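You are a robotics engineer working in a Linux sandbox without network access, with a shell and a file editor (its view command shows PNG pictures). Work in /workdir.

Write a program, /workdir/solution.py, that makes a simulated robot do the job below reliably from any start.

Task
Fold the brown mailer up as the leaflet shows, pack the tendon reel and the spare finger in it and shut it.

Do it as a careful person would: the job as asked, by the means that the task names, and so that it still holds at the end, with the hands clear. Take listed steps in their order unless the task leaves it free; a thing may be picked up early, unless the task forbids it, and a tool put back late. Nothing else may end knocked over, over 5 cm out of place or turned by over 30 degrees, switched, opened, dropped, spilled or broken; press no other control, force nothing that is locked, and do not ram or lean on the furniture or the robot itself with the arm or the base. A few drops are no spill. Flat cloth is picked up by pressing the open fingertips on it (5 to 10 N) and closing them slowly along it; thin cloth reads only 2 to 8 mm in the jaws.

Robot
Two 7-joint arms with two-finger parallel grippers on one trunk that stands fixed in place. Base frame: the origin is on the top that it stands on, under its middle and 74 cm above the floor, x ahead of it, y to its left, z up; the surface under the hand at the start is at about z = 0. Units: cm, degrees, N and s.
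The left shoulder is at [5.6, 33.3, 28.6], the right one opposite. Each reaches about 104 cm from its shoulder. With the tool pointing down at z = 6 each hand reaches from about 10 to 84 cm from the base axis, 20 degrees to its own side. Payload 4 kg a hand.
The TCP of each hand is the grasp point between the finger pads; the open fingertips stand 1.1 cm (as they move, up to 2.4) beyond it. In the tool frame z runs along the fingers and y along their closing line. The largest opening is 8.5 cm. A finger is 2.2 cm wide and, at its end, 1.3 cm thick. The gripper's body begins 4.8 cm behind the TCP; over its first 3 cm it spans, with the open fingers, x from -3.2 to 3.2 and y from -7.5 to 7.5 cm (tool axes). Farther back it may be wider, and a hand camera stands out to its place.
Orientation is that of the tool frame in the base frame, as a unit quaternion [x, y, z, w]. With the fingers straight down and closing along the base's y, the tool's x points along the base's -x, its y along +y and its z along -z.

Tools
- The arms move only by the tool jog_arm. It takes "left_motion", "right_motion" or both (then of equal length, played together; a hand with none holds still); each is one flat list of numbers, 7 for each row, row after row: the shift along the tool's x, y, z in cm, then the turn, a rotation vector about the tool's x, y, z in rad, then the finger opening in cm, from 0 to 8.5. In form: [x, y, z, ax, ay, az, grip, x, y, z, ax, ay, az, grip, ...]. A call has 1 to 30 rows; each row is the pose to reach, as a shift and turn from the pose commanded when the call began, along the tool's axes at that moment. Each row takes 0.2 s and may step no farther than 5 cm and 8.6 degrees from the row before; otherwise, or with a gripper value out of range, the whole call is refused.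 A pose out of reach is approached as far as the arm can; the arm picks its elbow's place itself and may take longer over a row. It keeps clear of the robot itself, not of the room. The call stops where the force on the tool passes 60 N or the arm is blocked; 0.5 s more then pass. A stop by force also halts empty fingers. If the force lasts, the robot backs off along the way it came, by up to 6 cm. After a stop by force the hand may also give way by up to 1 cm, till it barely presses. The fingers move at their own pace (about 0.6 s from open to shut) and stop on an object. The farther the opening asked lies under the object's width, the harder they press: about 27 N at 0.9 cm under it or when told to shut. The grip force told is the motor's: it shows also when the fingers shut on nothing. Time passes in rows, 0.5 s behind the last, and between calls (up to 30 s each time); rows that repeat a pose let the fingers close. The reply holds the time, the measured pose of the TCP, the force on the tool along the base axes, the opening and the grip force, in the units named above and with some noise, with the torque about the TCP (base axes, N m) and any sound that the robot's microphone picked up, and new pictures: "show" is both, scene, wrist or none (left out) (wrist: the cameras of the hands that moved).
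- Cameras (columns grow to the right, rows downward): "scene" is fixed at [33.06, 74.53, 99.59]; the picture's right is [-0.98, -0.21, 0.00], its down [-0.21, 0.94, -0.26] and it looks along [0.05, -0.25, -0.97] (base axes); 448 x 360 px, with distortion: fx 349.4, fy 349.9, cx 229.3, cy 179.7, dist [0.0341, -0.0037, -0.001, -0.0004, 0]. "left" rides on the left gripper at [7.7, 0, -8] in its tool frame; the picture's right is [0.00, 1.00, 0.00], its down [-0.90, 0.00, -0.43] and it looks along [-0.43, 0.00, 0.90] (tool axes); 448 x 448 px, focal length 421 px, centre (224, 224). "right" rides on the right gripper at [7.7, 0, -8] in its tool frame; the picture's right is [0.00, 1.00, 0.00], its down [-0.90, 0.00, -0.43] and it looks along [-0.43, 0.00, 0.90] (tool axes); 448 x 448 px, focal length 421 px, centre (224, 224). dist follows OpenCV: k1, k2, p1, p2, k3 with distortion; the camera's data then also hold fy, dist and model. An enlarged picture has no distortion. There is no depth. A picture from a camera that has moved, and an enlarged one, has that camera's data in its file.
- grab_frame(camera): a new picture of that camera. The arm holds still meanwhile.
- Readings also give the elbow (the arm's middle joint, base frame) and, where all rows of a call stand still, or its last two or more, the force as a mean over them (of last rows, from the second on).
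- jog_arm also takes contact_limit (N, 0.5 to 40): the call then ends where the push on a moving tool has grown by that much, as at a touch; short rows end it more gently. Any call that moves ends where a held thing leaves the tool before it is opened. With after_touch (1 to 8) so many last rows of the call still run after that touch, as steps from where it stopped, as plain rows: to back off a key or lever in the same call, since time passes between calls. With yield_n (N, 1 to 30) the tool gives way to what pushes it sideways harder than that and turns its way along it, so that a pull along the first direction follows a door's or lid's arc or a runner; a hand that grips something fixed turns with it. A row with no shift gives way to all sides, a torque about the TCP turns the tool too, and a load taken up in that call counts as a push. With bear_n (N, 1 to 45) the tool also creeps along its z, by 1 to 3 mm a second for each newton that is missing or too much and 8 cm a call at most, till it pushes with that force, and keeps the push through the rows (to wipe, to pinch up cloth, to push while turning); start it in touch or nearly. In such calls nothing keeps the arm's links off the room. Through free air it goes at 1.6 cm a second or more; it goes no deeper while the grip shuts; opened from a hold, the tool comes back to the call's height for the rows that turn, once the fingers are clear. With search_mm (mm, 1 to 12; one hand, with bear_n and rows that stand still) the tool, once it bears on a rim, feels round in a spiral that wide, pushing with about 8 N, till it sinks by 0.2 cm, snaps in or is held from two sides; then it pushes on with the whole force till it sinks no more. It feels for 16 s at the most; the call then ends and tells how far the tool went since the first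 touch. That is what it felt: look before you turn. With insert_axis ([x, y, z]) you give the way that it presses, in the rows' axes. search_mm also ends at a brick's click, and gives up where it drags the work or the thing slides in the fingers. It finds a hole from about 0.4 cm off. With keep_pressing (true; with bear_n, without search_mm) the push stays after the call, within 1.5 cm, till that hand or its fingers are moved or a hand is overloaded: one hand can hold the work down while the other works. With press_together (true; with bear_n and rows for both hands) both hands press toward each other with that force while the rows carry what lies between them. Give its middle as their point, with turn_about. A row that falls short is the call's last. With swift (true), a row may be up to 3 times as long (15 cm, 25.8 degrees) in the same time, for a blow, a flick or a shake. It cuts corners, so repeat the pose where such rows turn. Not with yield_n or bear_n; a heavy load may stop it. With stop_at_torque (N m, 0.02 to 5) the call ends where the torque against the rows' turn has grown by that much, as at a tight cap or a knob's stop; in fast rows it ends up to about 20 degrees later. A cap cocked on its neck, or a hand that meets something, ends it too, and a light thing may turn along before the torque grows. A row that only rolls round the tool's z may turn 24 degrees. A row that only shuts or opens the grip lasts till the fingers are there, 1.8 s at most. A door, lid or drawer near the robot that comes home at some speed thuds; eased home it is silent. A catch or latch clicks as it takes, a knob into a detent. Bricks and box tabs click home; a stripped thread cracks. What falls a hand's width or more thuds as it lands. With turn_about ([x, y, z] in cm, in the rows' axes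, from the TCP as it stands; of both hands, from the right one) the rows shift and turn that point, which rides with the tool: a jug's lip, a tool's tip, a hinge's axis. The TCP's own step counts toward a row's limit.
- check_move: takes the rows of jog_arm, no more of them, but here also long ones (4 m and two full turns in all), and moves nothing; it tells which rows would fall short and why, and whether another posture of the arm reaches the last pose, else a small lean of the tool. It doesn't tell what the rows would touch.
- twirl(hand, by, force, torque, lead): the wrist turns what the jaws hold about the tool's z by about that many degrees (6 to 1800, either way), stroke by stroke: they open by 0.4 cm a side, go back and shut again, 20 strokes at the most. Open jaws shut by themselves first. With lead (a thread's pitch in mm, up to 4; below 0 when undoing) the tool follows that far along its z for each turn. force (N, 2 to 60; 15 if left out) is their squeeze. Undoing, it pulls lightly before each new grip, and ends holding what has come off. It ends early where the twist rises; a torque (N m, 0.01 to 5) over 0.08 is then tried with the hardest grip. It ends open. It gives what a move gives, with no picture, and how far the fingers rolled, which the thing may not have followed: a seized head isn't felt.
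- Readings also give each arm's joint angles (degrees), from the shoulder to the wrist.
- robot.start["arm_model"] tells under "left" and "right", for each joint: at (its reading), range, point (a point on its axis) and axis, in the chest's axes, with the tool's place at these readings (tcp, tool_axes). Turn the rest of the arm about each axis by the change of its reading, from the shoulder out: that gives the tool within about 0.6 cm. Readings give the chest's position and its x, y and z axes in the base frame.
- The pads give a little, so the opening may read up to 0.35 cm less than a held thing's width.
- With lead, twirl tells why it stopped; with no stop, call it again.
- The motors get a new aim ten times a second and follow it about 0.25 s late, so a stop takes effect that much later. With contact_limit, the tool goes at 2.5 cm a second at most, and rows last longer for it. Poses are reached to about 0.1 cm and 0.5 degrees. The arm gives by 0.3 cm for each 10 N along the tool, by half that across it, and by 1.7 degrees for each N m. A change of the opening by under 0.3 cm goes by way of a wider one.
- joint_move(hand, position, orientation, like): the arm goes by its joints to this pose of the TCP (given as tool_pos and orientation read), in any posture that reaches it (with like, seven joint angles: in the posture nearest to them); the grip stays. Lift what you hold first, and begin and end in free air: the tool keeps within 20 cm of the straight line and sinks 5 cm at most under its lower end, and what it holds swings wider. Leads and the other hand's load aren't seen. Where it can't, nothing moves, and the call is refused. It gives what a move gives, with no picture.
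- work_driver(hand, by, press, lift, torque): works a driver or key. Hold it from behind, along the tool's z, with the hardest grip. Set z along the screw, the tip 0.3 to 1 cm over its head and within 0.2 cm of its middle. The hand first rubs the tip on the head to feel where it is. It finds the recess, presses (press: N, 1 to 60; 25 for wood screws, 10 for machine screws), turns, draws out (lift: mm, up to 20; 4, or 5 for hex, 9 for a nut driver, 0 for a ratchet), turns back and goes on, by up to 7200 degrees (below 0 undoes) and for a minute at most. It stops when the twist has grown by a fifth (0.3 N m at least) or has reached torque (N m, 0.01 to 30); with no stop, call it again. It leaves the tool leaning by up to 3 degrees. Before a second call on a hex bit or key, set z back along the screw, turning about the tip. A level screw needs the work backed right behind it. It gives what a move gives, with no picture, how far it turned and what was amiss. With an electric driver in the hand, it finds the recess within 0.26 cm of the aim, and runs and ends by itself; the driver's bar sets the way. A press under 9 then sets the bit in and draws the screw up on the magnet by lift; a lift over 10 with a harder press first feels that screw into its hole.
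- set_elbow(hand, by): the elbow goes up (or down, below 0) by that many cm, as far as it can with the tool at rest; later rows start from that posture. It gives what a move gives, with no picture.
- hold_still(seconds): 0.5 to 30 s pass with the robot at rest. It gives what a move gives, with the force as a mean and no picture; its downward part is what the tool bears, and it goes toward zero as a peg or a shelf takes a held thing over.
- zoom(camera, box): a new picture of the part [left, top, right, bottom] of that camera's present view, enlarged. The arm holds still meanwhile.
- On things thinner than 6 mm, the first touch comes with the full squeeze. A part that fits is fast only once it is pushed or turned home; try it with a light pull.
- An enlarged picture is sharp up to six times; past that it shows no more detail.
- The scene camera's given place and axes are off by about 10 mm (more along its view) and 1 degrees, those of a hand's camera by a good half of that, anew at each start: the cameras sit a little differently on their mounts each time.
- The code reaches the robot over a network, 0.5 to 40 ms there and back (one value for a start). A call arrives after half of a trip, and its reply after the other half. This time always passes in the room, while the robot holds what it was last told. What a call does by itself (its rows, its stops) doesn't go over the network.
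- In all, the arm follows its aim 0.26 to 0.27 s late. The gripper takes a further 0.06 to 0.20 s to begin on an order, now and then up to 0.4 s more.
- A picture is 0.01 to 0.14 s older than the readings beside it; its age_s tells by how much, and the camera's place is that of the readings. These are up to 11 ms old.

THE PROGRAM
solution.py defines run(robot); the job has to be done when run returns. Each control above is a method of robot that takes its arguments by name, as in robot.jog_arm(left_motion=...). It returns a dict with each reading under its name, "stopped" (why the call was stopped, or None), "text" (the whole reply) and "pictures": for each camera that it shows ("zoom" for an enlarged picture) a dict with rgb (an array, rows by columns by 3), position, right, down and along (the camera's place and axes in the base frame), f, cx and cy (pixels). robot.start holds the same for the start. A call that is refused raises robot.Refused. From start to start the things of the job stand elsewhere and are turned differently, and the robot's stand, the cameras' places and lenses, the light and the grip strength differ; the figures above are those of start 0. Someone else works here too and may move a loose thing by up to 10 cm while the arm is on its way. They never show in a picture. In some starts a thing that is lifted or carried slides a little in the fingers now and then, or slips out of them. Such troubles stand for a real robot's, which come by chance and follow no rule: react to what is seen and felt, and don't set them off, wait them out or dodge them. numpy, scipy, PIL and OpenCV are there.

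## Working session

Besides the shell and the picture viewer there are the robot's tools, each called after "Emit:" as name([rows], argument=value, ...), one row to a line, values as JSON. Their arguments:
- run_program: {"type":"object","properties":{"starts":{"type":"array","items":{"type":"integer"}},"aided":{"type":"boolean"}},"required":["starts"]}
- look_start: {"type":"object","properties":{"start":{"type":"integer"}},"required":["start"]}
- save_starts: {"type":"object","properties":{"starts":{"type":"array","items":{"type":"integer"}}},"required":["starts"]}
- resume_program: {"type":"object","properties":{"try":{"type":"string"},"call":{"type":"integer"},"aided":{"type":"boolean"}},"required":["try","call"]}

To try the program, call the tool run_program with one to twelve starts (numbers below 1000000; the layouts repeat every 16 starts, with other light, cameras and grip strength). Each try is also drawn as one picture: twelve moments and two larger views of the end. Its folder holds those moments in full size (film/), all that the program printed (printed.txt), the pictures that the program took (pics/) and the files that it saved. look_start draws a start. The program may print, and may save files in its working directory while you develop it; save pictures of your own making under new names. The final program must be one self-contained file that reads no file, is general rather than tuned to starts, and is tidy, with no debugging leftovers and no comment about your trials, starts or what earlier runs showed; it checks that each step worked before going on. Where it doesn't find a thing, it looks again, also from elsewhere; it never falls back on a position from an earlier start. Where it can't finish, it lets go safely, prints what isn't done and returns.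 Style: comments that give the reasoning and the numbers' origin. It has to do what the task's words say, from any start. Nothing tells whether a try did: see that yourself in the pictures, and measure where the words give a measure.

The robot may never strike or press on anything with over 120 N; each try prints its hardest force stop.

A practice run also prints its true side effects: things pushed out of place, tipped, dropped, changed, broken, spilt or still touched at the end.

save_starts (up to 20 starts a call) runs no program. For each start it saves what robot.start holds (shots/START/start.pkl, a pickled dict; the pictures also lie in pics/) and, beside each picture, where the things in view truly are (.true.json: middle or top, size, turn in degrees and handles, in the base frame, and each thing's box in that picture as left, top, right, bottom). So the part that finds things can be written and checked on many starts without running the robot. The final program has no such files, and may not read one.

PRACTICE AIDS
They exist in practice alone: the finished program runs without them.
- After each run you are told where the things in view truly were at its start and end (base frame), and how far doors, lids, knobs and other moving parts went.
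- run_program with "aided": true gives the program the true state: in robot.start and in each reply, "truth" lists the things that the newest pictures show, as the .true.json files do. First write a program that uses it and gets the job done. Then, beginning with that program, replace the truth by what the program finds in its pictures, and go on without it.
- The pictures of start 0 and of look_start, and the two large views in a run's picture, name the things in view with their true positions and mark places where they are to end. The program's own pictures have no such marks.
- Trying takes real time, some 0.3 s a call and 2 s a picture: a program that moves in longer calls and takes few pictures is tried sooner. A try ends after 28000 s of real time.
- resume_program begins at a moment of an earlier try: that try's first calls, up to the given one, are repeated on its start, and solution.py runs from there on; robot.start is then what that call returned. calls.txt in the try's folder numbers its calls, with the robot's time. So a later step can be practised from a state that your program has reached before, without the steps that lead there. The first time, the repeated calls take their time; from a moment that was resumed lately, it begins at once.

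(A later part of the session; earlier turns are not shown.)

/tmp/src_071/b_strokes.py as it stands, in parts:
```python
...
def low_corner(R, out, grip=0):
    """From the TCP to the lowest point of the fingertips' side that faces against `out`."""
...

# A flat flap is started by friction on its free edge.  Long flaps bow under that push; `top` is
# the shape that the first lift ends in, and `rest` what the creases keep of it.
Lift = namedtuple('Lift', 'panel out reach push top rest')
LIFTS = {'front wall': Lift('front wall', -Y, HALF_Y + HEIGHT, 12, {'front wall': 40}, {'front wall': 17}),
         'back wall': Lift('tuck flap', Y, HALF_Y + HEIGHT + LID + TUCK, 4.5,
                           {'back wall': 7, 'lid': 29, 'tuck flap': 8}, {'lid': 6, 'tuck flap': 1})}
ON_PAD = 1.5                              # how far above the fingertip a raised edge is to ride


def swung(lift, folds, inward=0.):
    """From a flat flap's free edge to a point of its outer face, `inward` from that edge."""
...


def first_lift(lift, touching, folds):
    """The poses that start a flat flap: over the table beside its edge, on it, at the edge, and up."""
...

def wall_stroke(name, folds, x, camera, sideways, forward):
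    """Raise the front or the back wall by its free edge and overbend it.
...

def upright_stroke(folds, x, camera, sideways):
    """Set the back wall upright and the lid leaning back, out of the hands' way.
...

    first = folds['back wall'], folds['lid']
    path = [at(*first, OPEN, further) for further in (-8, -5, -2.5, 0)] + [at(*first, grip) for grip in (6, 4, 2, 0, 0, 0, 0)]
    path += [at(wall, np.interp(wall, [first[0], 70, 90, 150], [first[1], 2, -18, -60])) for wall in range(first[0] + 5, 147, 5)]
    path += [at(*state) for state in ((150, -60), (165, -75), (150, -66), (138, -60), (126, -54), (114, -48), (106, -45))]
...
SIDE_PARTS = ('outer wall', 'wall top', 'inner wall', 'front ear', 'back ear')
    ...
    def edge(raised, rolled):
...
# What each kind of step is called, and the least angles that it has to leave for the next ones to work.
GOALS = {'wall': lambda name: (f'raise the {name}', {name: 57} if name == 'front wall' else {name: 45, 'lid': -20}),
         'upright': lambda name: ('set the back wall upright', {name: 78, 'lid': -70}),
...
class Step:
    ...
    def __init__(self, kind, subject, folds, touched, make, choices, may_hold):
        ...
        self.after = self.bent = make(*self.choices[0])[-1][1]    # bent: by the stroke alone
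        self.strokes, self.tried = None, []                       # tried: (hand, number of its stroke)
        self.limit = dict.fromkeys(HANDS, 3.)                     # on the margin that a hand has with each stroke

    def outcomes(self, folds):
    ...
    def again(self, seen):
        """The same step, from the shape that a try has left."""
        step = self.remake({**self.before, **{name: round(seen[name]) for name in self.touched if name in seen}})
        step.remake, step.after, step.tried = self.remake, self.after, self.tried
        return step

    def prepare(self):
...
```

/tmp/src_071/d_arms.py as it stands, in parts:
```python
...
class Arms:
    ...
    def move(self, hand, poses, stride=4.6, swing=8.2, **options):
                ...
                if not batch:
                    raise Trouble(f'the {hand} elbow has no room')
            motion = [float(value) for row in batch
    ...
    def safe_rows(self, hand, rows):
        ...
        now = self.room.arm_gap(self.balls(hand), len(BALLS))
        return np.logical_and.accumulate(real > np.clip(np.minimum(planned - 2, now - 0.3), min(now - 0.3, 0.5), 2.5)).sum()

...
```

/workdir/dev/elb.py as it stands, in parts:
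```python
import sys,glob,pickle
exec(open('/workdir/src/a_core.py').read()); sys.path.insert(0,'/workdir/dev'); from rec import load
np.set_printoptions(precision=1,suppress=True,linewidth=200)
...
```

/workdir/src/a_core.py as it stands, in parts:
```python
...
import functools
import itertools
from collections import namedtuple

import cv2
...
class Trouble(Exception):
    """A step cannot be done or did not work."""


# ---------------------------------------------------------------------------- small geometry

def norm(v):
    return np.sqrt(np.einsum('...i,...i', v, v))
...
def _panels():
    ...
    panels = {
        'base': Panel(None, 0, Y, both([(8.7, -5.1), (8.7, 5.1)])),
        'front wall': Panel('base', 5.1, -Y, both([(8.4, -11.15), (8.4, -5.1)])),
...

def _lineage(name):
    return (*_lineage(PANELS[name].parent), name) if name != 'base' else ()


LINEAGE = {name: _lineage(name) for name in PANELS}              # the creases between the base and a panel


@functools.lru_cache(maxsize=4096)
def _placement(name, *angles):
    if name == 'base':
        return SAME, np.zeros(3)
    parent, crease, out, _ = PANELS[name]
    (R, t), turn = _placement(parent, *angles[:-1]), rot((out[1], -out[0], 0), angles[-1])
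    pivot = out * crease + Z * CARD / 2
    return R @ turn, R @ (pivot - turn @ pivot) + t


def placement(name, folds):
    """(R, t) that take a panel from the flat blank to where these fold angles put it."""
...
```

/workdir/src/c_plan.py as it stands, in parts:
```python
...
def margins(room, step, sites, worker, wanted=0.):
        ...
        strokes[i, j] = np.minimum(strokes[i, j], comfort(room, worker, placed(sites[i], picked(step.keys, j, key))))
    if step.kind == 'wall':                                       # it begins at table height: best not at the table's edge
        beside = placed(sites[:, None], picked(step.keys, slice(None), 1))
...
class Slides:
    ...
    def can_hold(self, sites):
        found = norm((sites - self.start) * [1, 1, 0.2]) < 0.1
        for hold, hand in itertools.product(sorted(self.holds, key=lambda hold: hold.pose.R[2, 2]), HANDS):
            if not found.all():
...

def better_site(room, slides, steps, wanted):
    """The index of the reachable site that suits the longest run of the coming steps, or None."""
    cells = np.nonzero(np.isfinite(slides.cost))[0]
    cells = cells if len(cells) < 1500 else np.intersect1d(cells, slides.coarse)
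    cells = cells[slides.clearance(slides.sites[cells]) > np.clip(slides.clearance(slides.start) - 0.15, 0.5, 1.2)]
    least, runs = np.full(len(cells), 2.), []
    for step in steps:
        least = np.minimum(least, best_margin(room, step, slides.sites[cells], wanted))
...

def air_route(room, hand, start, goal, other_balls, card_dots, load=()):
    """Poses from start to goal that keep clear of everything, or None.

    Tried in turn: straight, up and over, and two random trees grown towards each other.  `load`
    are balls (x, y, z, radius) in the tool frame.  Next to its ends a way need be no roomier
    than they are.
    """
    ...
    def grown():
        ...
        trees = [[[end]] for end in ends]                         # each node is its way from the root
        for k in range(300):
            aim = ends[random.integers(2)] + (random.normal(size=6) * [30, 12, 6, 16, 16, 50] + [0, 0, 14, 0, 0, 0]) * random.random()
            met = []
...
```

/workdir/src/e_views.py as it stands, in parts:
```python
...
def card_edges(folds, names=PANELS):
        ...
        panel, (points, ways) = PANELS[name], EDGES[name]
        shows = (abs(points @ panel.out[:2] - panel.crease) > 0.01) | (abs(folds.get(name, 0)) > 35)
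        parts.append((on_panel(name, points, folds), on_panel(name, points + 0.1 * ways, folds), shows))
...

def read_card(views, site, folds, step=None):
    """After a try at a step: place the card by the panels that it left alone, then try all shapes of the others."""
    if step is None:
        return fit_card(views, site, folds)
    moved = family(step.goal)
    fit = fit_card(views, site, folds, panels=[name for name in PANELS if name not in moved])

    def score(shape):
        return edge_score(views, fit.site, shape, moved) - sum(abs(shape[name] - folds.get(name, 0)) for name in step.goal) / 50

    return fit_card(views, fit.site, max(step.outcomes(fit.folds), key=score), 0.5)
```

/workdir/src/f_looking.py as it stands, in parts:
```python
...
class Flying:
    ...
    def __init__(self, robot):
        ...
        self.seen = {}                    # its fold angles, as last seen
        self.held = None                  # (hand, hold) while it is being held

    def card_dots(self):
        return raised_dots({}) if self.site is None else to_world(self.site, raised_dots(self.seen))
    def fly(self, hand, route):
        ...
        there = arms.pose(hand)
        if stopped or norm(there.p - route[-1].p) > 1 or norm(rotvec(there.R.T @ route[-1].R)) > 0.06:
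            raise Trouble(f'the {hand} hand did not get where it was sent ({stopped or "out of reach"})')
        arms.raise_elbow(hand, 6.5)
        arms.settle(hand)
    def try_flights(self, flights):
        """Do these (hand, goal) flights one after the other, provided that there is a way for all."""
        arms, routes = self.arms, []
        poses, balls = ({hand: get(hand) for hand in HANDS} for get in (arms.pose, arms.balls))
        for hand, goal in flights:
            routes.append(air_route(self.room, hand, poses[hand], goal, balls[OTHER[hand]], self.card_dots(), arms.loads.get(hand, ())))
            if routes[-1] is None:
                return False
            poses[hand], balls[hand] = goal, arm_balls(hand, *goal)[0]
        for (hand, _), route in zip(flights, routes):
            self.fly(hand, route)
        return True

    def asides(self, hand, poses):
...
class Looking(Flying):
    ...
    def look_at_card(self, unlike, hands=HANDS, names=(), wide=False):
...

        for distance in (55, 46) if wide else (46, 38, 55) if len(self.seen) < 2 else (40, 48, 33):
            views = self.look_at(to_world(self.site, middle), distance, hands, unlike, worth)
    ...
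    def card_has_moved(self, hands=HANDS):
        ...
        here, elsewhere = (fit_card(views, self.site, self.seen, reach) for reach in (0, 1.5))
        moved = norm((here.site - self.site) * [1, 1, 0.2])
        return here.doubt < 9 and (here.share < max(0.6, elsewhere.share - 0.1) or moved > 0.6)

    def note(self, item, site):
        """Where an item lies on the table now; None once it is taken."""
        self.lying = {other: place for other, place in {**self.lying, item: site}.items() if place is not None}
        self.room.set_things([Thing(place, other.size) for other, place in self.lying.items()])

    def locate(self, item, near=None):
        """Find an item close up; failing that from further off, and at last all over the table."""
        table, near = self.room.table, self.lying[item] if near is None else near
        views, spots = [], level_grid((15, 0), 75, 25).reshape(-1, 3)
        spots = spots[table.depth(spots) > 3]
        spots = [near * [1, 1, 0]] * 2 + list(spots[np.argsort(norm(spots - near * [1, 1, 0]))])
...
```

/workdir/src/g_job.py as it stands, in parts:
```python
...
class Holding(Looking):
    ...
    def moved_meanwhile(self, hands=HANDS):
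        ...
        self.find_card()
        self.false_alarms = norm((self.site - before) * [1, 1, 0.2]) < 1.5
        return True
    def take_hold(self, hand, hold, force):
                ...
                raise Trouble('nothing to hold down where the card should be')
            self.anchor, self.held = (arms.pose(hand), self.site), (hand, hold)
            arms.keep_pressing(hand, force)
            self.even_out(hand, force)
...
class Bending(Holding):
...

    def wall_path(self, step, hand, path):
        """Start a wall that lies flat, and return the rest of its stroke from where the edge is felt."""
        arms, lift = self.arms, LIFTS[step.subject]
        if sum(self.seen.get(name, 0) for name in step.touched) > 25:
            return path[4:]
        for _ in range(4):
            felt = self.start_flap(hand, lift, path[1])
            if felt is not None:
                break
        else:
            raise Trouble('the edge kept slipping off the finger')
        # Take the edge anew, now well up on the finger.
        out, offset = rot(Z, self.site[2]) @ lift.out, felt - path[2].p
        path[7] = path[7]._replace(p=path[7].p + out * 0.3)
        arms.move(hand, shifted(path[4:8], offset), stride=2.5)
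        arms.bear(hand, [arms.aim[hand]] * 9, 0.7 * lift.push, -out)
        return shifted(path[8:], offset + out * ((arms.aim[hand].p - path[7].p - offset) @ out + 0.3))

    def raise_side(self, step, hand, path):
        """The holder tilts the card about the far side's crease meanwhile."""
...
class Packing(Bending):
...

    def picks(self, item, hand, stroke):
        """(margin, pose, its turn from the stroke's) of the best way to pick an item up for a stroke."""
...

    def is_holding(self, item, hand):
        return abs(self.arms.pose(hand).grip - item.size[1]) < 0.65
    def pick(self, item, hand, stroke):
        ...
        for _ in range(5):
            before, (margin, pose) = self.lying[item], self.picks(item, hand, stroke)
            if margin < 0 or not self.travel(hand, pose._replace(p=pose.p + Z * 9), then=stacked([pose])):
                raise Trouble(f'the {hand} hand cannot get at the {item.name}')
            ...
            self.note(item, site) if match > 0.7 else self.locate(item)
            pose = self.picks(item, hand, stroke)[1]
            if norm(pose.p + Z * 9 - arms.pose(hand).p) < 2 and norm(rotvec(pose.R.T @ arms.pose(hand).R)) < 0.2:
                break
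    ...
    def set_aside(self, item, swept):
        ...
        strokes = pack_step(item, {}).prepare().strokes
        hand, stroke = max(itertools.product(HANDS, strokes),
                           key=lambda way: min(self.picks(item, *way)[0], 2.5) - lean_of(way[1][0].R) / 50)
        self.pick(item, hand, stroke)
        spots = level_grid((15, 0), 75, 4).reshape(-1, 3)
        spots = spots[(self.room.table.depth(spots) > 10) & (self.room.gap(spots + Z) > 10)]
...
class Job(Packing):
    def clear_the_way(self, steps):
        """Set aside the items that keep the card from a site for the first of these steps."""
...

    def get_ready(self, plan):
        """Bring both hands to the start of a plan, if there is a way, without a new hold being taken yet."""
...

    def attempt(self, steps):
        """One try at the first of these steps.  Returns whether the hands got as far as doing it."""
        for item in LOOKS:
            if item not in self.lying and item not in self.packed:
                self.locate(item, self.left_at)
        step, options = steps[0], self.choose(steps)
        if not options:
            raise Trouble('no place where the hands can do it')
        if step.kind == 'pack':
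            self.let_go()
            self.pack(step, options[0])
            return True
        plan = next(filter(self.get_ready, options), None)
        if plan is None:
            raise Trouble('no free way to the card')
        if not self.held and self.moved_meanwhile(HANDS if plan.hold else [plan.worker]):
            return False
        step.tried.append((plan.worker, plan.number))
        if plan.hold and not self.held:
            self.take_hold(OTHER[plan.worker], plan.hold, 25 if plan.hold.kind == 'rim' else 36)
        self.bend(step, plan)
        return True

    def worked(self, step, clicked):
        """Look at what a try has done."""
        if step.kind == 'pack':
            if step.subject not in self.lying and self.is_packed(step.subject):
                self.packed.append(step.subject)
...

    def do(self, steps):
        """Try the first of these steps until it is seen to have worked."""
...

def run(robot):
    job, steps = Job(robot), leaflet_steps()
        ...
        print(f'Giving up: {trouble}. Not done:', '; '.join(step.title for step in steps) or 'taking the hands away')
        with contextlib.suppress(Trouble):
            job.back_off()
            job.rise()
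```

```bash
cd /workdir && python - <<'E'
exec(open('dev/ed.py').read())
A='src/a_core.py'; B='src/b_strokes.py'; C='src/c_plan.py'; D='src/d_arms.py'; V='src/e_views.py'; F='src/f_looking.py'; G='src/g_job.py'
# ---- rocking base
sub(A,"'base': Panel(None, 0, Y, both([(8.7, -5.1), (8.7, 5.1)])),","'base': Panel(None, -5.1, -Y, both([(8.7, -5.1), (8.7, 5.1)])),    # it can rock on its back crease")
cut(A,'def _lineage','def placement','''def _lineage(name):
    return (*_lineage(PANELS[name].parent), name) if name else ()


LINEAGE = {name: _lineage(name) for name in PANELS}              # the creases between the table and a panel


@functools.lru_cache(maxsize=4096)
def _placement(name, *angles):
    if name is None:
        return SAME, np.zeros(3)
    parent, crease, out, _ = PANELS[name]
    (R, t), turn = _placement(parent, *angles[:-1]), rot((out[1], -out[0], 0), angles[-1])
    pivot = out * crease + Z * CARD / 2
    return R @ turn, R @ (pivot - turn @ pivot) + t


''')
cut(V,'def read_card',None,'''def read_card(views, site, folds, step=None):
    """After a try at a step: place the card by the panels that it left alone, then try all shapes of the others."""
    moved = family(step.goal) if step else []
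    rest, shapes = [name for name in PANELS if name not in moved], [folds]
    if 'back wall' in moved[:1] or 0 < folds.get('back wall', 0) < 35:
        # With that wall only just begun the card is tail-heavy, and may have rocked back onto it.
        shapes = [{**folds, 'base': angle} for angle in ((0, 7, 14, 21) if step else (0, folds['back wall']))]
    fit = None
    for shape in shapes:
        if fit is None or fit.share < 0.93:
            other = fit_card(views, site, shape, panels=rest)
            fit = other if fit is None or other.share > fit.share + 0.04 else fit
    if step is None:
        return fit

    def score(shape):
        return edge_score(views, fit.site, shape, moved) - sum(abs(shape[name] - folds.get(name, 0)) for name in step.goal) / 50

    return fit_card(views, fit.site, max(step.outcomes(fit.folds), key=score), 0.5)
''')
sub(V,"        shows = (abs(points @ panel.out[:2] - panel.crease) > 0.01) | (abs(folds.get(name, 0)) > 35)","        shows = (abs(points @ panel.out[:2] - panel.crease) > 0.01) | (abs(folds.get(name, 0)) > 35) | (name == 'base')")
sub(G,'''            self.anchor, self.held = (arms.pose(hand), self.site), (hand, hold)
''','''            self.anchor, self.held, self.seen = (arms.pose(hand), self.site), (hand, hold), {**self.seen, 'base': 0}
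''')
sub(F,"(46, 38, 55) if len(self.seen) < 2 else","(46, 38, 55) if 'back wall' not in self.seen else")
# ---- wall stroke
cut(B,"# A flat flap is started by friction","def swung",'''# A flat flap is started by friction on its free edge.  Long flaps bow under that push; `top` is
# the shape that the first lift ends in, `rest` what the creases keep of it, and `ride` how far
# above the fingertip the edge then lies.
Lift = namedtuple('Lift', 'panel out reach push top rest ride')
LIFTS = {'front wall': Lift('front wall', -Y, HALF_Y + HEIGHT, 12, {'front wall': 40}, {'front wall': 17}, 1.5),
         'back wall': Lift('tuck flap', Y, HALF_Y + HEIGHT + LID + TUCK, 4.5,
                           {'back wall': 8, 'lid': 37, 'tuck flap': 8}, {'back wall': 0, 'lid': 10, 'tuck flap': 1}, 2.4)}


''')
cut(B,"def wall_stroke","def upright_stroke",'''def is_begun(lift, folds):
    """Whether the free edge is high enough to ride on the finger without a first lift."""
    return swung(lift, {**folds, 'base': 0})[2] > lift.ride + 0.7


def wall_stroke(name, folds, x, camera, sideways, forward):
    """Raise the front or the back wall by its free edge and overbend it.

    A fingertip pressed against the edge takes it along an arc by friction.  Once the flap is
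    steep, the tip pushes its face.  The back wall is led by the far end of the lid.  That end
    only stays pressed to the finger while the lid's crease keeps yielding, so its arc spirals in.
    """
    lift, front = LIFTS[name], name == 'front wall'
    R = leaned(leaned(upright(camera), X, sideways), -lift.out, forward)
    touching = Pose(lift.out * lift.reach + X * x - low_corner(R, lift.out), R, 0)
    furthest = 143 if front else 122
    rest = {**folds, **({name: 74} if front else {name: 56, 'lid': 20})}

    def bowed(angle):
        return {name: angle} if front else {name: angle, 'lid': np.interp(angle, [0, 9, 25, 45, 65, 100], [10, 29, 36, 40, 40, 34]),
                                            'tuck flap': np.interp(angle, [0, 9, 50, 70], [1, 6, 6, 2])}

    def at(shape, preload=0.):
        steep = ramp(sum(shape.values()), 80 + forward, 95 + forward)
        p = touching.p + swung(lift, shape, preload * (1 - steep) + lift.ride * steep) + R[:, 2] * lift.ride * (1 - steep)
        return touching._replace(p=p + Z * 0.2 * steep), {**folds, **shape}

    begun = is_begun(lift, folds)
    first = {part: folds.get(part, 0) for part in lift.rest} if begun else lift.rest
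    shapes = map(bowed, np.arange(20, furthest, 7) if front else [1.5, 3, 5, 7, *np.arange(9, furthest, 5)])
    shapes = itertools.dropwhile(lambda shape: swung(lift, shape)[2] < swung(lift, first)[2], shapes)
    path = [at(first, -3.5)] * 4 if begun else first_lift(lift, touching, folds)
    path += [at(first, -1.0)] * 3 + [at(first)]
    path += [at(shape, 0.1 * ramp(shape[name], 65, 40)) for shape in shapes] + [at(bowed(furthest))] * 5
    for angle in np.arange(furthest - 8, 61 if front else 33, -8):
        pose, shape = at(bowed(angle))
        path.append((pose, shape if angle > rest[name] else rest))
    return path + [(pose._replace(p=pose.p + lift.out + Z * 5), rest)]


''')
sub(B,"np.interp(wall, [first[0], 70, 90, 150], [first[1], 2, -18, -60])) for wall","np.interp(wall, [first[0], *knots[:, 0]], [first[1], *knots[:, 1]])) for wall")
sub(B,"    first = folds['back wall'], folds['lid']\n","    first = folds['back wall'], folds['lid']\n    knots = np.array([knot for knot in ((70, 2), (90, -18), (150, -60)) if knot[0] > first[0] + 8])\n")
sub(B,"{name: 45, 'lid': -20}","{name: 33, 'lid': -20}")
cut(G,"    def wall_path","    def raise_side",'''    def wall_path(self, step, hand, path):
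        """Start a wall that lies flat, and return the rest of its stroke from where the edge is felt."""
        arms, lift = self.arms, LIFTS[step.subject]
        if is_begun(lift, step.before):
            return path[4:]
        for _ in range(4):
            felt = self.start_flap(hand, lift, path[1])
            if felt is not None:
                break
        else:
            raise Trouble('the edge kept slipping off the finger')
        # Take the edge anew, now well up on the finger.
        out, offset = rot(Z, self.site[2]) @ lift.out, felt - path[2].p
        path[7] = path[7]._replace(p=path[7].p + out * 0.3)
        arms.move(hand, shifted(path[4:8], offset), stride=2.5)
        arms.bear(hand, [arms.aim[hand]] * 9, 0.7 * lift.push, -out)
        return shifted(path[8:], offset + out * ((arms.aim[hand].p - path[7].p - offset) @ out + 0.3))

''')
sub(B,'''    if step.kind''' if False else "        step = self.remake({**self.before, **{name: round(seen[name]) for name in self.touched if name in seen}})\n        step.remake, step.after, step.tried = self.remake, self.after, self.tried\n",
"        step = self.remake({**self.before, **{name: round(seen[name]) for name in self.touched if name in seen}})\n        step.remake, step.after, step.tried, step.barred = self.remake, self.after, self.tried, self.barred\n")
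sub(B,'''        self.strokes, self.tried = None, []                       # tried: (hand, number of its stroke)
''','''        self.strokes, self.tried = None, []                       # tried: (hand, number of its stroke)
        self.barred = []                                          # sites where the hands found no way to it
''')
# ---- planning: budget, barred sites, items beside the box
sub(A,"import itertools\n","import itertools\nimport time\n")
sub(C,"def air_route(room, hand, start, goal, other_balls, card_dots, load=()):","def air_route(room, hand, start, goal, other_balls, card_dots, load, until):")
sub(C,'''    Tried in turn: straight, up and over, and two random trees grown towards each other.  `load`
    are balls (x, y, z, radius) in the tool frame.  Next to its ends a way need be no roomier
    than they are.''','''    Tried in turn: straight, up and over, and (until that processor time) two random trees grown
    towards each other.  `load` are balls (x, y, z, radius) in the tool frame.  Next to its ends a
    way need be no roomier than they are.''')
sub(C,"        for k in range(300):\n","        for k in itertools.takewhile(lambda _: time.process_time() < until, range(200)):\n")
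sub(F,'''            routes.append(air_route(self.room, hand, poses[hand], goal, balls[OTHER[hand]], self.card_dots(), arms.loads.get(hand, ())))
''','''            routes.append(air_route(self.room, hand, poses[hand], goal, balls[OTHER[hand]], self.card_dots(),
                                    arms.loads.get(hand, ()), self.pondering_since + 25))
''')
sub(F,'''        arms, routes = self.arms, []
''','''        arms, routes = self.arms, []
        self.pondering_since = self.pondering_since or time.process_time()
''')
sub(F,'''        for (hand, _), route in zip(flights, routes):
            self.fly(hand, route)
        return True
''','''        self.pondering_since = None
        try:
            for (hand, _), route in zip(flights, routes):
                self.fly(hand, route)
        except Stuck:
            return False
        return True
''')
sub(F,'''        self.held = None                  # (hand, hold) while it is being held
''','''        self.held = None                  # (hand, hold) while it is being held
        self.pondering_since = None       # processor time at which the search for the next flight began
''')
sub(F,'''        if stopped or norm(there.p - route[-1].p) > 1 or norm(rotvec(there.R.T @ route[-1].R)) > 0.06:
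            raise Trouble(f'the {hand} hand did not get where it was sent ({stopped or "out of reach"})')
''','''        if stopped and stopped != 'out of reach':
            raise Trouble(f'the {hand} hand was stopped on its way: {stopped}')
        if norm(there.p - route[-1].p) > 1 or norm(rotvec(there.R.T @ route[-1].R)) > 0.06:
            raise Stuck(f'the {hand} hand did not get where it was sent')
''')
sub(A,'''    """A step cannot be done or did not work."""
''','''    """A step cannot be done or did not work."""


class Stuck(Trouble):
    """An arm cannot go on the way it was sent, though nothing has been touched."""
''')
sub(D,"raise Trouble(f'the {hand} elbow has no room')","raise Stuck(f'the {hand} elbow has no room')")
sub(D,"min(now - 0.3, 0.5), 2.5)).sum()","min(now - 0.3, 0.1), 2.5)).sum()")
sub(C,'''def better_site(room, slides, steps, wanted):
    """The index of the reachable site that suits the longest run of the coming steps, or None."""
''','''def site_distance(a, b):
    """Five degrees count as much as a centimetre."""
    change = np.subtract(a, b)
    return np.hypot(norm(change[..., :2]), wrap(change[..., 2]) * 0.2)


def better_site(room, slides, steps, wanted, to_pick=()):
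    """The index of the reachable site that suits the longest run of the coming steps, or None.

    The box keeps a hand's width from the points `to_pick`, if it can.
    """
''')
sub(C,'''    least, runs = np.full(len(cells), 2.), []
''','''    for site in steps[0].barred:
        cells = cells[site_distance(slides.sites[cells], site) > 7]
    for point in to_pick:
        roomy = norm(to_world(slides.sites[cells, None], slides.rim)[..., :2] - point[:2]).min(-1) > 10
        cells = cells[roomy] if roomy.sum() > 50 else cells
    least, runs = np.full(len(cells), 2.), []
''')
sub(C,"        found = norm((sites - self.start) * [1, 1, 0.2]) < 0.1\n","        found = site_distance(sites, self.start) < 0.1\n")
sub(F,"        moved = norm((here.site - self.site) * [1, 1, 0.2])\n        return here.doubt < 9 and (here.share < max(0.6, elsewhere.share - 0.1) or moved > 0.6)",
"        return here.doubt < 9 and (here.share < max(0.6, elsewhere.share - 0.1) or site_distance(here.site, self.site) > 0.6)")
sub(G,"norm((self.site - before) * [1, 1, 0.2]) < 1.5","site_distance(self.site, before) < 1.5")
cut(F,"    def note(self","    def locate",'''    def note(self, item, site):
        """Where an item lies on the table now; None once it is taken."""
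        self.lying = {other: place for other, place in {**self.lying, item: site}.items() if place is not None}
        self.mind(self.lying)

    def mind(self, items):
        """Keep clear of just these items."""
        self.room.set_things([Thing(self.lying[item], item.size) for item in items])

''')
cut(G,"    def picks(self","    def is_holding",'''    def picks(self, item, hand, strokes, card_dots):
        """For each stroke, the best pose to pick an item up in and its margin."""
        sites, found = self.lying[item] + np.outer(item.yaws, Z), []
        self.mind(set(self.lying) - {item})
        for *_, pose in strokes:
            poses = placed(sites, Pose(pose.p - (*item.place, OVER_FLOOR), pose.R, np.full(len(sites), min(pose.grip + 3.2, OPEN))))
            margin = np.minimum(*(comfort(self.room, hand, poses._replace(p=poses.p + Z * up)) for up in (0, 9))) + 0.7
            goal, merit = polar(hand, placed(self.site, pose))[5], np.full(len(sites), -99.)
            for k in np.nonzero(margin > 0)[0]:
                above = shifted([picked(poses, k)], 0) + [picked(poses, k)._replace(p=poses.p[k] + Z * up) for up in (3, 6, 9)]
                margin[k] = min(margin[k], *(2 * hand_gap(pose, card_dots) - 0.8 for pose in above))
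                merit[k] = min(margin[k], 2.5) - abs(polar(hand, above[0])[5] - goal) / 200
            found.append((picked(poses, merit.argmax()), margin[merit.argmax()]))
        self.mind(self.lying)
        return found

''')
sub(G,"            before, (margin, pose) = self.lying[item], self.picks(item, hand, stroke)\n","            before, [(pose, margin)] = self.lying[item], self.picks(item, hand, [stroke], self.card_dots())\n")
sub(G,'''            pose = self.picks(item, hand, stroke)[1]
            if norm(''','''            [(pose, margin)] = self.picks(item, hand, [stroke], self.card_dots())
            if margin > 0 and norm(''')
sub(G,'''        hand, stroke = max(itertools.product(HANDS, strokes),
                           key=lambda way: min(self.picks(item, *way)[0], 2.5) - lean_of(way[1][0].R) / 50)
        self.pick(item, hand, stroke)
''','''        _, hand, k = max((min(margin, 2.5) - lean_of(pose.R) / 50, hand, k) for hand in HANDS
                         for k, (pose, margin) in enumerate(self.picks(item, hand, strokes, self.card_dots())))
        stroke = strokes[k]
        self.pick(item, hand, stroke)
''')
cut(G,"    def clear_the_way","    def get_ready",'''    def in_the_way(self, slides, cell):
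        """The points that the card sweeps on its way to a site, and the items near them."""
        swept = to_world(slides.route(cell)[:, None], slides.rim).reshape(-1, 3)
        return swept, [item for item, site in self.lying.items() if norm((swept - site)[:, :2]).min() < 13]

    def clear_the_way(self, steps):
        """Set aside the items that keep the card from a site for the first of these steps."""
        self.mind([])
        slides = Slides(self.room, self.site, self.folds, tight=True)
        cell = better_site(self.room, slides, steps, 0.9)
        swept, items = (None, []) if cell is None else self.in_the_way(slides, cell)
        self.mind(self.lying)
        for item in items:
            self.set_aside(item, swept)

    def reposition(self, steps, wanted=0.9, tight=False):
        """Slide the card to a site that suits these steps, if there is one."""
        slides = Slides(self.room, self.site, self.folds, tight)
        self.rate_picks(steps, raised_dots({}))
        cell = better_site(self.room, slides, steps, wanted, self.lying.values() if steps[0].kind == 'pack' else ())
        if cell is not None and slides.cost[cell] > 0:
            for item in self.in_the_way(slides, cell)[1]:
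                before = self.lying[item]
                self.locate(item)
                if norm((self.lying[item] - before)[:2]) > 1:
                    raise Trouble(f'the {item.name} has been moved')
            self.slide(slides, cell)
            self.find_card()
        return cell is not None

    def rate_picks(self, steps, card_dots):
        """A way to set an item in the box is only as good as the pick that it needs."""
        for step in steps:
            if step.kind == 'pack':
                step.limit = {hand: np.minimum([3 * margin for _, margin in self.picks(step.subject, hand, step.prepare().strokes, card_dots)], 3)
                              for hand in HANDS}

    def choose(self, steps):
        """The ways to do the first of these steps, after sliding the card if it has none where it lies."""
        step = steps[0]
        if step.kind != 'pack':                                   # until then the items are in the way of some sites
            steps = list(itertools.takewhile(lambda later: later.kind != 'pack', steps))

        def options():
            self.rate_picks([step], self.card_dots())
            return list(itertools.islice(plans(self.room, step, self.site, self.held), 0, 24, 6))

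        found = [] if any(site_distance(self.site, site) < 3 for site in step.barred) else options()
        if found and found[0].margin >= (0.8 if self.folds else 0.2):
            return found
        self.let_go()
        if not (self.reposition(steps) or found or self.reposition(steps, tight=True)):
            self.clear_the_way(steps)
            if not self.reposition(steps, tight=True):
                self.reposition(steps[:1], 0.25, True)
        return options()

''')
cut(G,"    def attempt(self","    def worked",'''    def attempt(self, steps):
        """One try at the first of these steps.  Returns whether the hands got as far as doing it."""
        self.pondering_since = None
        for item in LOOKS:
            if item not in self.lying and item not in self.packed:
                self.locate(item, self.left_at)
        step, options = steps[0], self.choose(steps)
        if step.kind == 'pack' and options:
            self.let_go()
            step.tried.append((options[0].worker, options[0].number))
            if len(step.tried) % 3 == 0:
                step.barred.append(self.site)
            self.pack(step, options[0])
            return True
        plan = next(filter(self.get_ready, options), None)
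        if plan is None:
            step.barred.append(self.site)
            raise Trouble('no free way to the card' if options else 'no place where the hands can do it')
        if not self.held and self.moved_meanwhile(HANDS if plan.hold else [plan.worker]):
            return False
        step.tried.append((plan.worker, plan.number))
        if plan.hold and not self.held:
            self.take_hold(OTHER[plan.worker], plan.hold, 25 if plan.hold.kind == 'rim' else 36)
        self.bend(step, plan)
        return True

''')
cut(G,"    def do(self","def run(robot)",'''    def recover(self):
        self.pondering_since = None
        for _ in range(2):
            with contextlib.suppress(Trouble):
                return self.back_off()

    def judge(self, step, clicked):
        """A mishap on the way to a look is no reason to give up yet."""
        for _ in range(2):
            try:
                return self.worked(step, clicked)
            except Trouble:
                self.recover()
        return self.worked(step, clicked)

    def do(self, steps):
        """Try the first of these steps until it is seen to have worked."""
        step, clicks = steps[0], self.arms.clicks
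        if step.kind == 'upright':                                # the lid's crease may have taken more of the bend, or less
            step = step.again(self.seen)
        for _ in range(10):
            try:
                if not self.attempt([step, *steps[1:]]):
                    continue
                why = 'it did not stay'
            except Trouble as trouble:
                why = str(trouble)
                self.recover()
            if self.judge(step, self.arms.clicks > clicks):
                self.folds = step.after
                return
            print(f'Trying again to {step.title}: {why}.')
            if step.kind in ('wall', 'upright', 'ear', 'roll', 'seat', 'shut'):
                step = step.again(self.seen)
        raise Trouble('it failed time and again')


''')
sub(G,'''        with contextlib.suppress(Trouble):
            job.back_off()
            job.rise()''','''        job.recover()
        with contextlib.suppress(Trouble):
            job.rise()''')
sub(G,"above = shifted([picked(poses, k)], 0) + [picked(poses, k)._replace(p=poses.p[k] + Z * up) for up in (3, 6, 9)]","above = [picked(poses, k)._replace(p=poses.p[k] + Z * up) for up in (0, 3, 6, 9)]")
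E
export OMP_NUM_THREADS=1; (python dev/mock.py 28 > /tmp/o28.txt 2>&1 &); python dev/mock.py 0; python dev/vtest.py runs/071_start31 4 6 7 9; python dev/vtest.py runs/071_start25 6; cat /tmp/o28.txt
```

```text
The mailer is folded, packed and shut.
0    92s cpu, sim 669s, calls 259
4 [0.1 0.  0.4] 0.99/0.06 bw=7(12) lid=18(15) 6s
6 [0.1 0.  0.4] 0.82/0.04 bw=-1(12) 1s
7 [0. 0. 0.] 0.98/0.04 bw=13(14) lid=21(19) 11s
9 [ 0.   0.  -0.1] 0.81/0.04 fw=83(70) bw=-1(14) 1s
6 [ 0.  -0.3 -0.3] 0.96/0.04 bw=27(18) lid=1(15) 12s
```

```bash
cd /workdir && cat > dev/x5.py <<'E'
def st(j,hand,names,tag):
    a=j.arms; F=a.force(hand)@rot(Z,j.site[2]); P=a.pose(hand); gf=a.reading[f'{hand}_gripper_force']
    T=TRUTH; tip=to_local(tsite('brown mailer'),P.p+P.R[:,2]*2.4)
    log('    >',tag,tip.round(1),'F',F.round(0)+0.,f'g {P.grip:.2f} {gf:.0f}N',' '.join(f'{SHORT(k)}={T[k]["now"]:.0f}' for k in names if k in T),'C'*a.clicks)
@wrapm(Bending,'bend')
def _(old,self,step,plan):
    arms,hand=self.arms,plan.worker
    if step.kind not in('roll','shut','wall') or step.subject=='front wall': return old(self,step,plan)
    mv=arms.move; S=step.subject
    def pieces(h,poses,**k):
        if h!=hand or len(poses)<20 or k or not sys._getframe(1).f_code.co_name=='bend': return mv(h,poses,**k)
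        n=len(poses)
        if step.kind=='roll':
            N=[f'{S} {p}' for p in SIDE_PARTS[:3]]+[f'{S} back ear','back wall']; c0=arms.clicks; i=0
            for j in (n-30,n-25,n-22,n-19,n-18,n-17,n-16,n-13,n-4):
                if j>i: mv(h,poses[i:j]); i=j; st(self,h,N,j-n)
            if arms.clicks==c0:
                P=poses[-5]; up=lambda z,g:Pose(P.p+Z*z,P.R,g)
                mv(h,[up(0,1.1)]*4+[up(1,1.1),up(2.2,1.1),up(2.2,1.1)]); st(self,h,N,'open')
                mv(h,[up(2.2-.2*i,max(.9-.15*i,0)) for i in range(12)]); st(self,h,N,'pump')
            r=mv(h,poses[-4:]); st(self,h,N,'end'); return r
        N=['back wall','lid','tuck flap']+(['front wall','left lid wing','right lid wing'] if step.kind=='shut' else []); w=4 if step.kind=='shut' else 8
        st(self,h,N,'start')
        for i in range(0,n,w):
            r=mv(h,poses[i:i+w]); st(self,h,N,i+w)
            if r: return r
    arms.move=pieces
    try: old(self,step,plan)
    finally: del arms.move
E
./build dev/x5.py; sleep 120; cat /tmp/o28.txt; tail -25 /tmp/mock/28/log.txt | cut -c1-150
```

```text
 187s c76 PRINT Trying again to fold in the left back ear: no place where the hands can do it.
 187s c76   TROUBLE no place where the hands can do it
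 190s c78   find12 prior [0. 0. 0.] err [0. 0. 0.] 1.00/0.10 b=0 fw=73 bw=88 lid=-43 lbe=-46 rbe=-46 
 190s c78   NOT DONE
 190s c78 PRINT Trying again to fold in the left back ear: no place where the hands can do it.
 190s c78   TROUBLE no place where the hands can do it
 193s c80   find13 prior [0. 0. 0.] err [0. 0. 0.] 1.00/0.10 b=0 fw=73 bw=88 lid=-43 lbe=-46 rbe=-46 
 193s c80   NOT DONE
 193s c80 PRINT Trying again to fold in the left back ear: no place where the hands can do it.
 193s c80   TROUBLE no place where the hands can do it
 197s c82   find14 prior [0. 0. 0.] err [0. 0. 0.] 1.00/0.10 b=0 fw=73 bw=88 lid=-43 lbe=-46 rbe=-46 
 197s c82   NOT DONE
 197s c82 PRINT Trying again to fold in the left back ear: no place where the hands can do it.
 197s c82   TROUBLE no place where the hands can do it
 200s c84   find15 prior [0. 0. 0.] err [0. 0. 0.] 1.00/0.10 b=0 fw=73 bw=88 lid=-43 lbe=-46 rbe=-46 
 200s c84   NOT DONE
 200s c84 PRINT Trying again to fold in the left back ear: no place where the hands can do it.
 200s c84   TROUBLE no place where the hands can do it
 203s c86   find16 prior [0. 0. 0.] err [0. 0. 0.] 1.00/0.10 b=0 fw=73 bw=88 lid=-43 lbe=-46 rbe=-46 
 203s c86   NOT DONE
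 203s c86 PRINT Trying again to fold in the left back ear: no place where the hands can do it.
 203s c86   TROUBLE no place where the hands can do it
 206s c88   find17 prior [0. 0. 0.] err [0. 0. 0.] 1.00/0.10 b=0 fw=73 bw=88 lid=-43 lbe=-46 rbe=-46 
 206s c88   NOT DONE
 206s c88 PRINT Trying again to fold in the left back ear: no place where the hands can do it.
```

```bash
cd /workdir && pkill -f mock.py; grep -n "==\|slide\|aside\|TROUBLE" /tmp/mock/28/log.txt | head -20 | cut -c1-150; cp solution.py dev/sol_074.py
```

```text
3:  23s c8 == 0 raise the front wall [3s] [ 15.1  20.4 -76.7]
8:  60s c24 == 1 raise the back wall [5s] [ 14.9  20.7 -77. ]
11:  65s c26   slide 38.0 [ 14.95  20.66 -77.03] [23.95  8.66 62.97]
19: 129s c53 == 2 set the back wall upright [22s] [23.9  8.1 65. ]
24: 177s c70 == 3 fold in the left back ear [25s] [24.6  8.1 65.3]
25: 177s c70   TROUBLE no place where the hands can do it
29: 181s c72   TROUBLE no place where the hands can do it
33: 184s c74   TROUBLE no place where the hands can do it
37: 187s c76   TROUBLE no place where the hands can do it
41: 190s c78   TROUBLE no place where the hands can do it
45: 193s c80   TROUBLE no place where the hands can do it
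49: 197s c82   TROUBLE no place where the hands can do it
53: 200s c84   TROUBLE no place where the hands can do it
57: 203s c86   TROUBLE no place where the hands can do it
61: 206s c88   TROUBLE no place where the hands can do it
```

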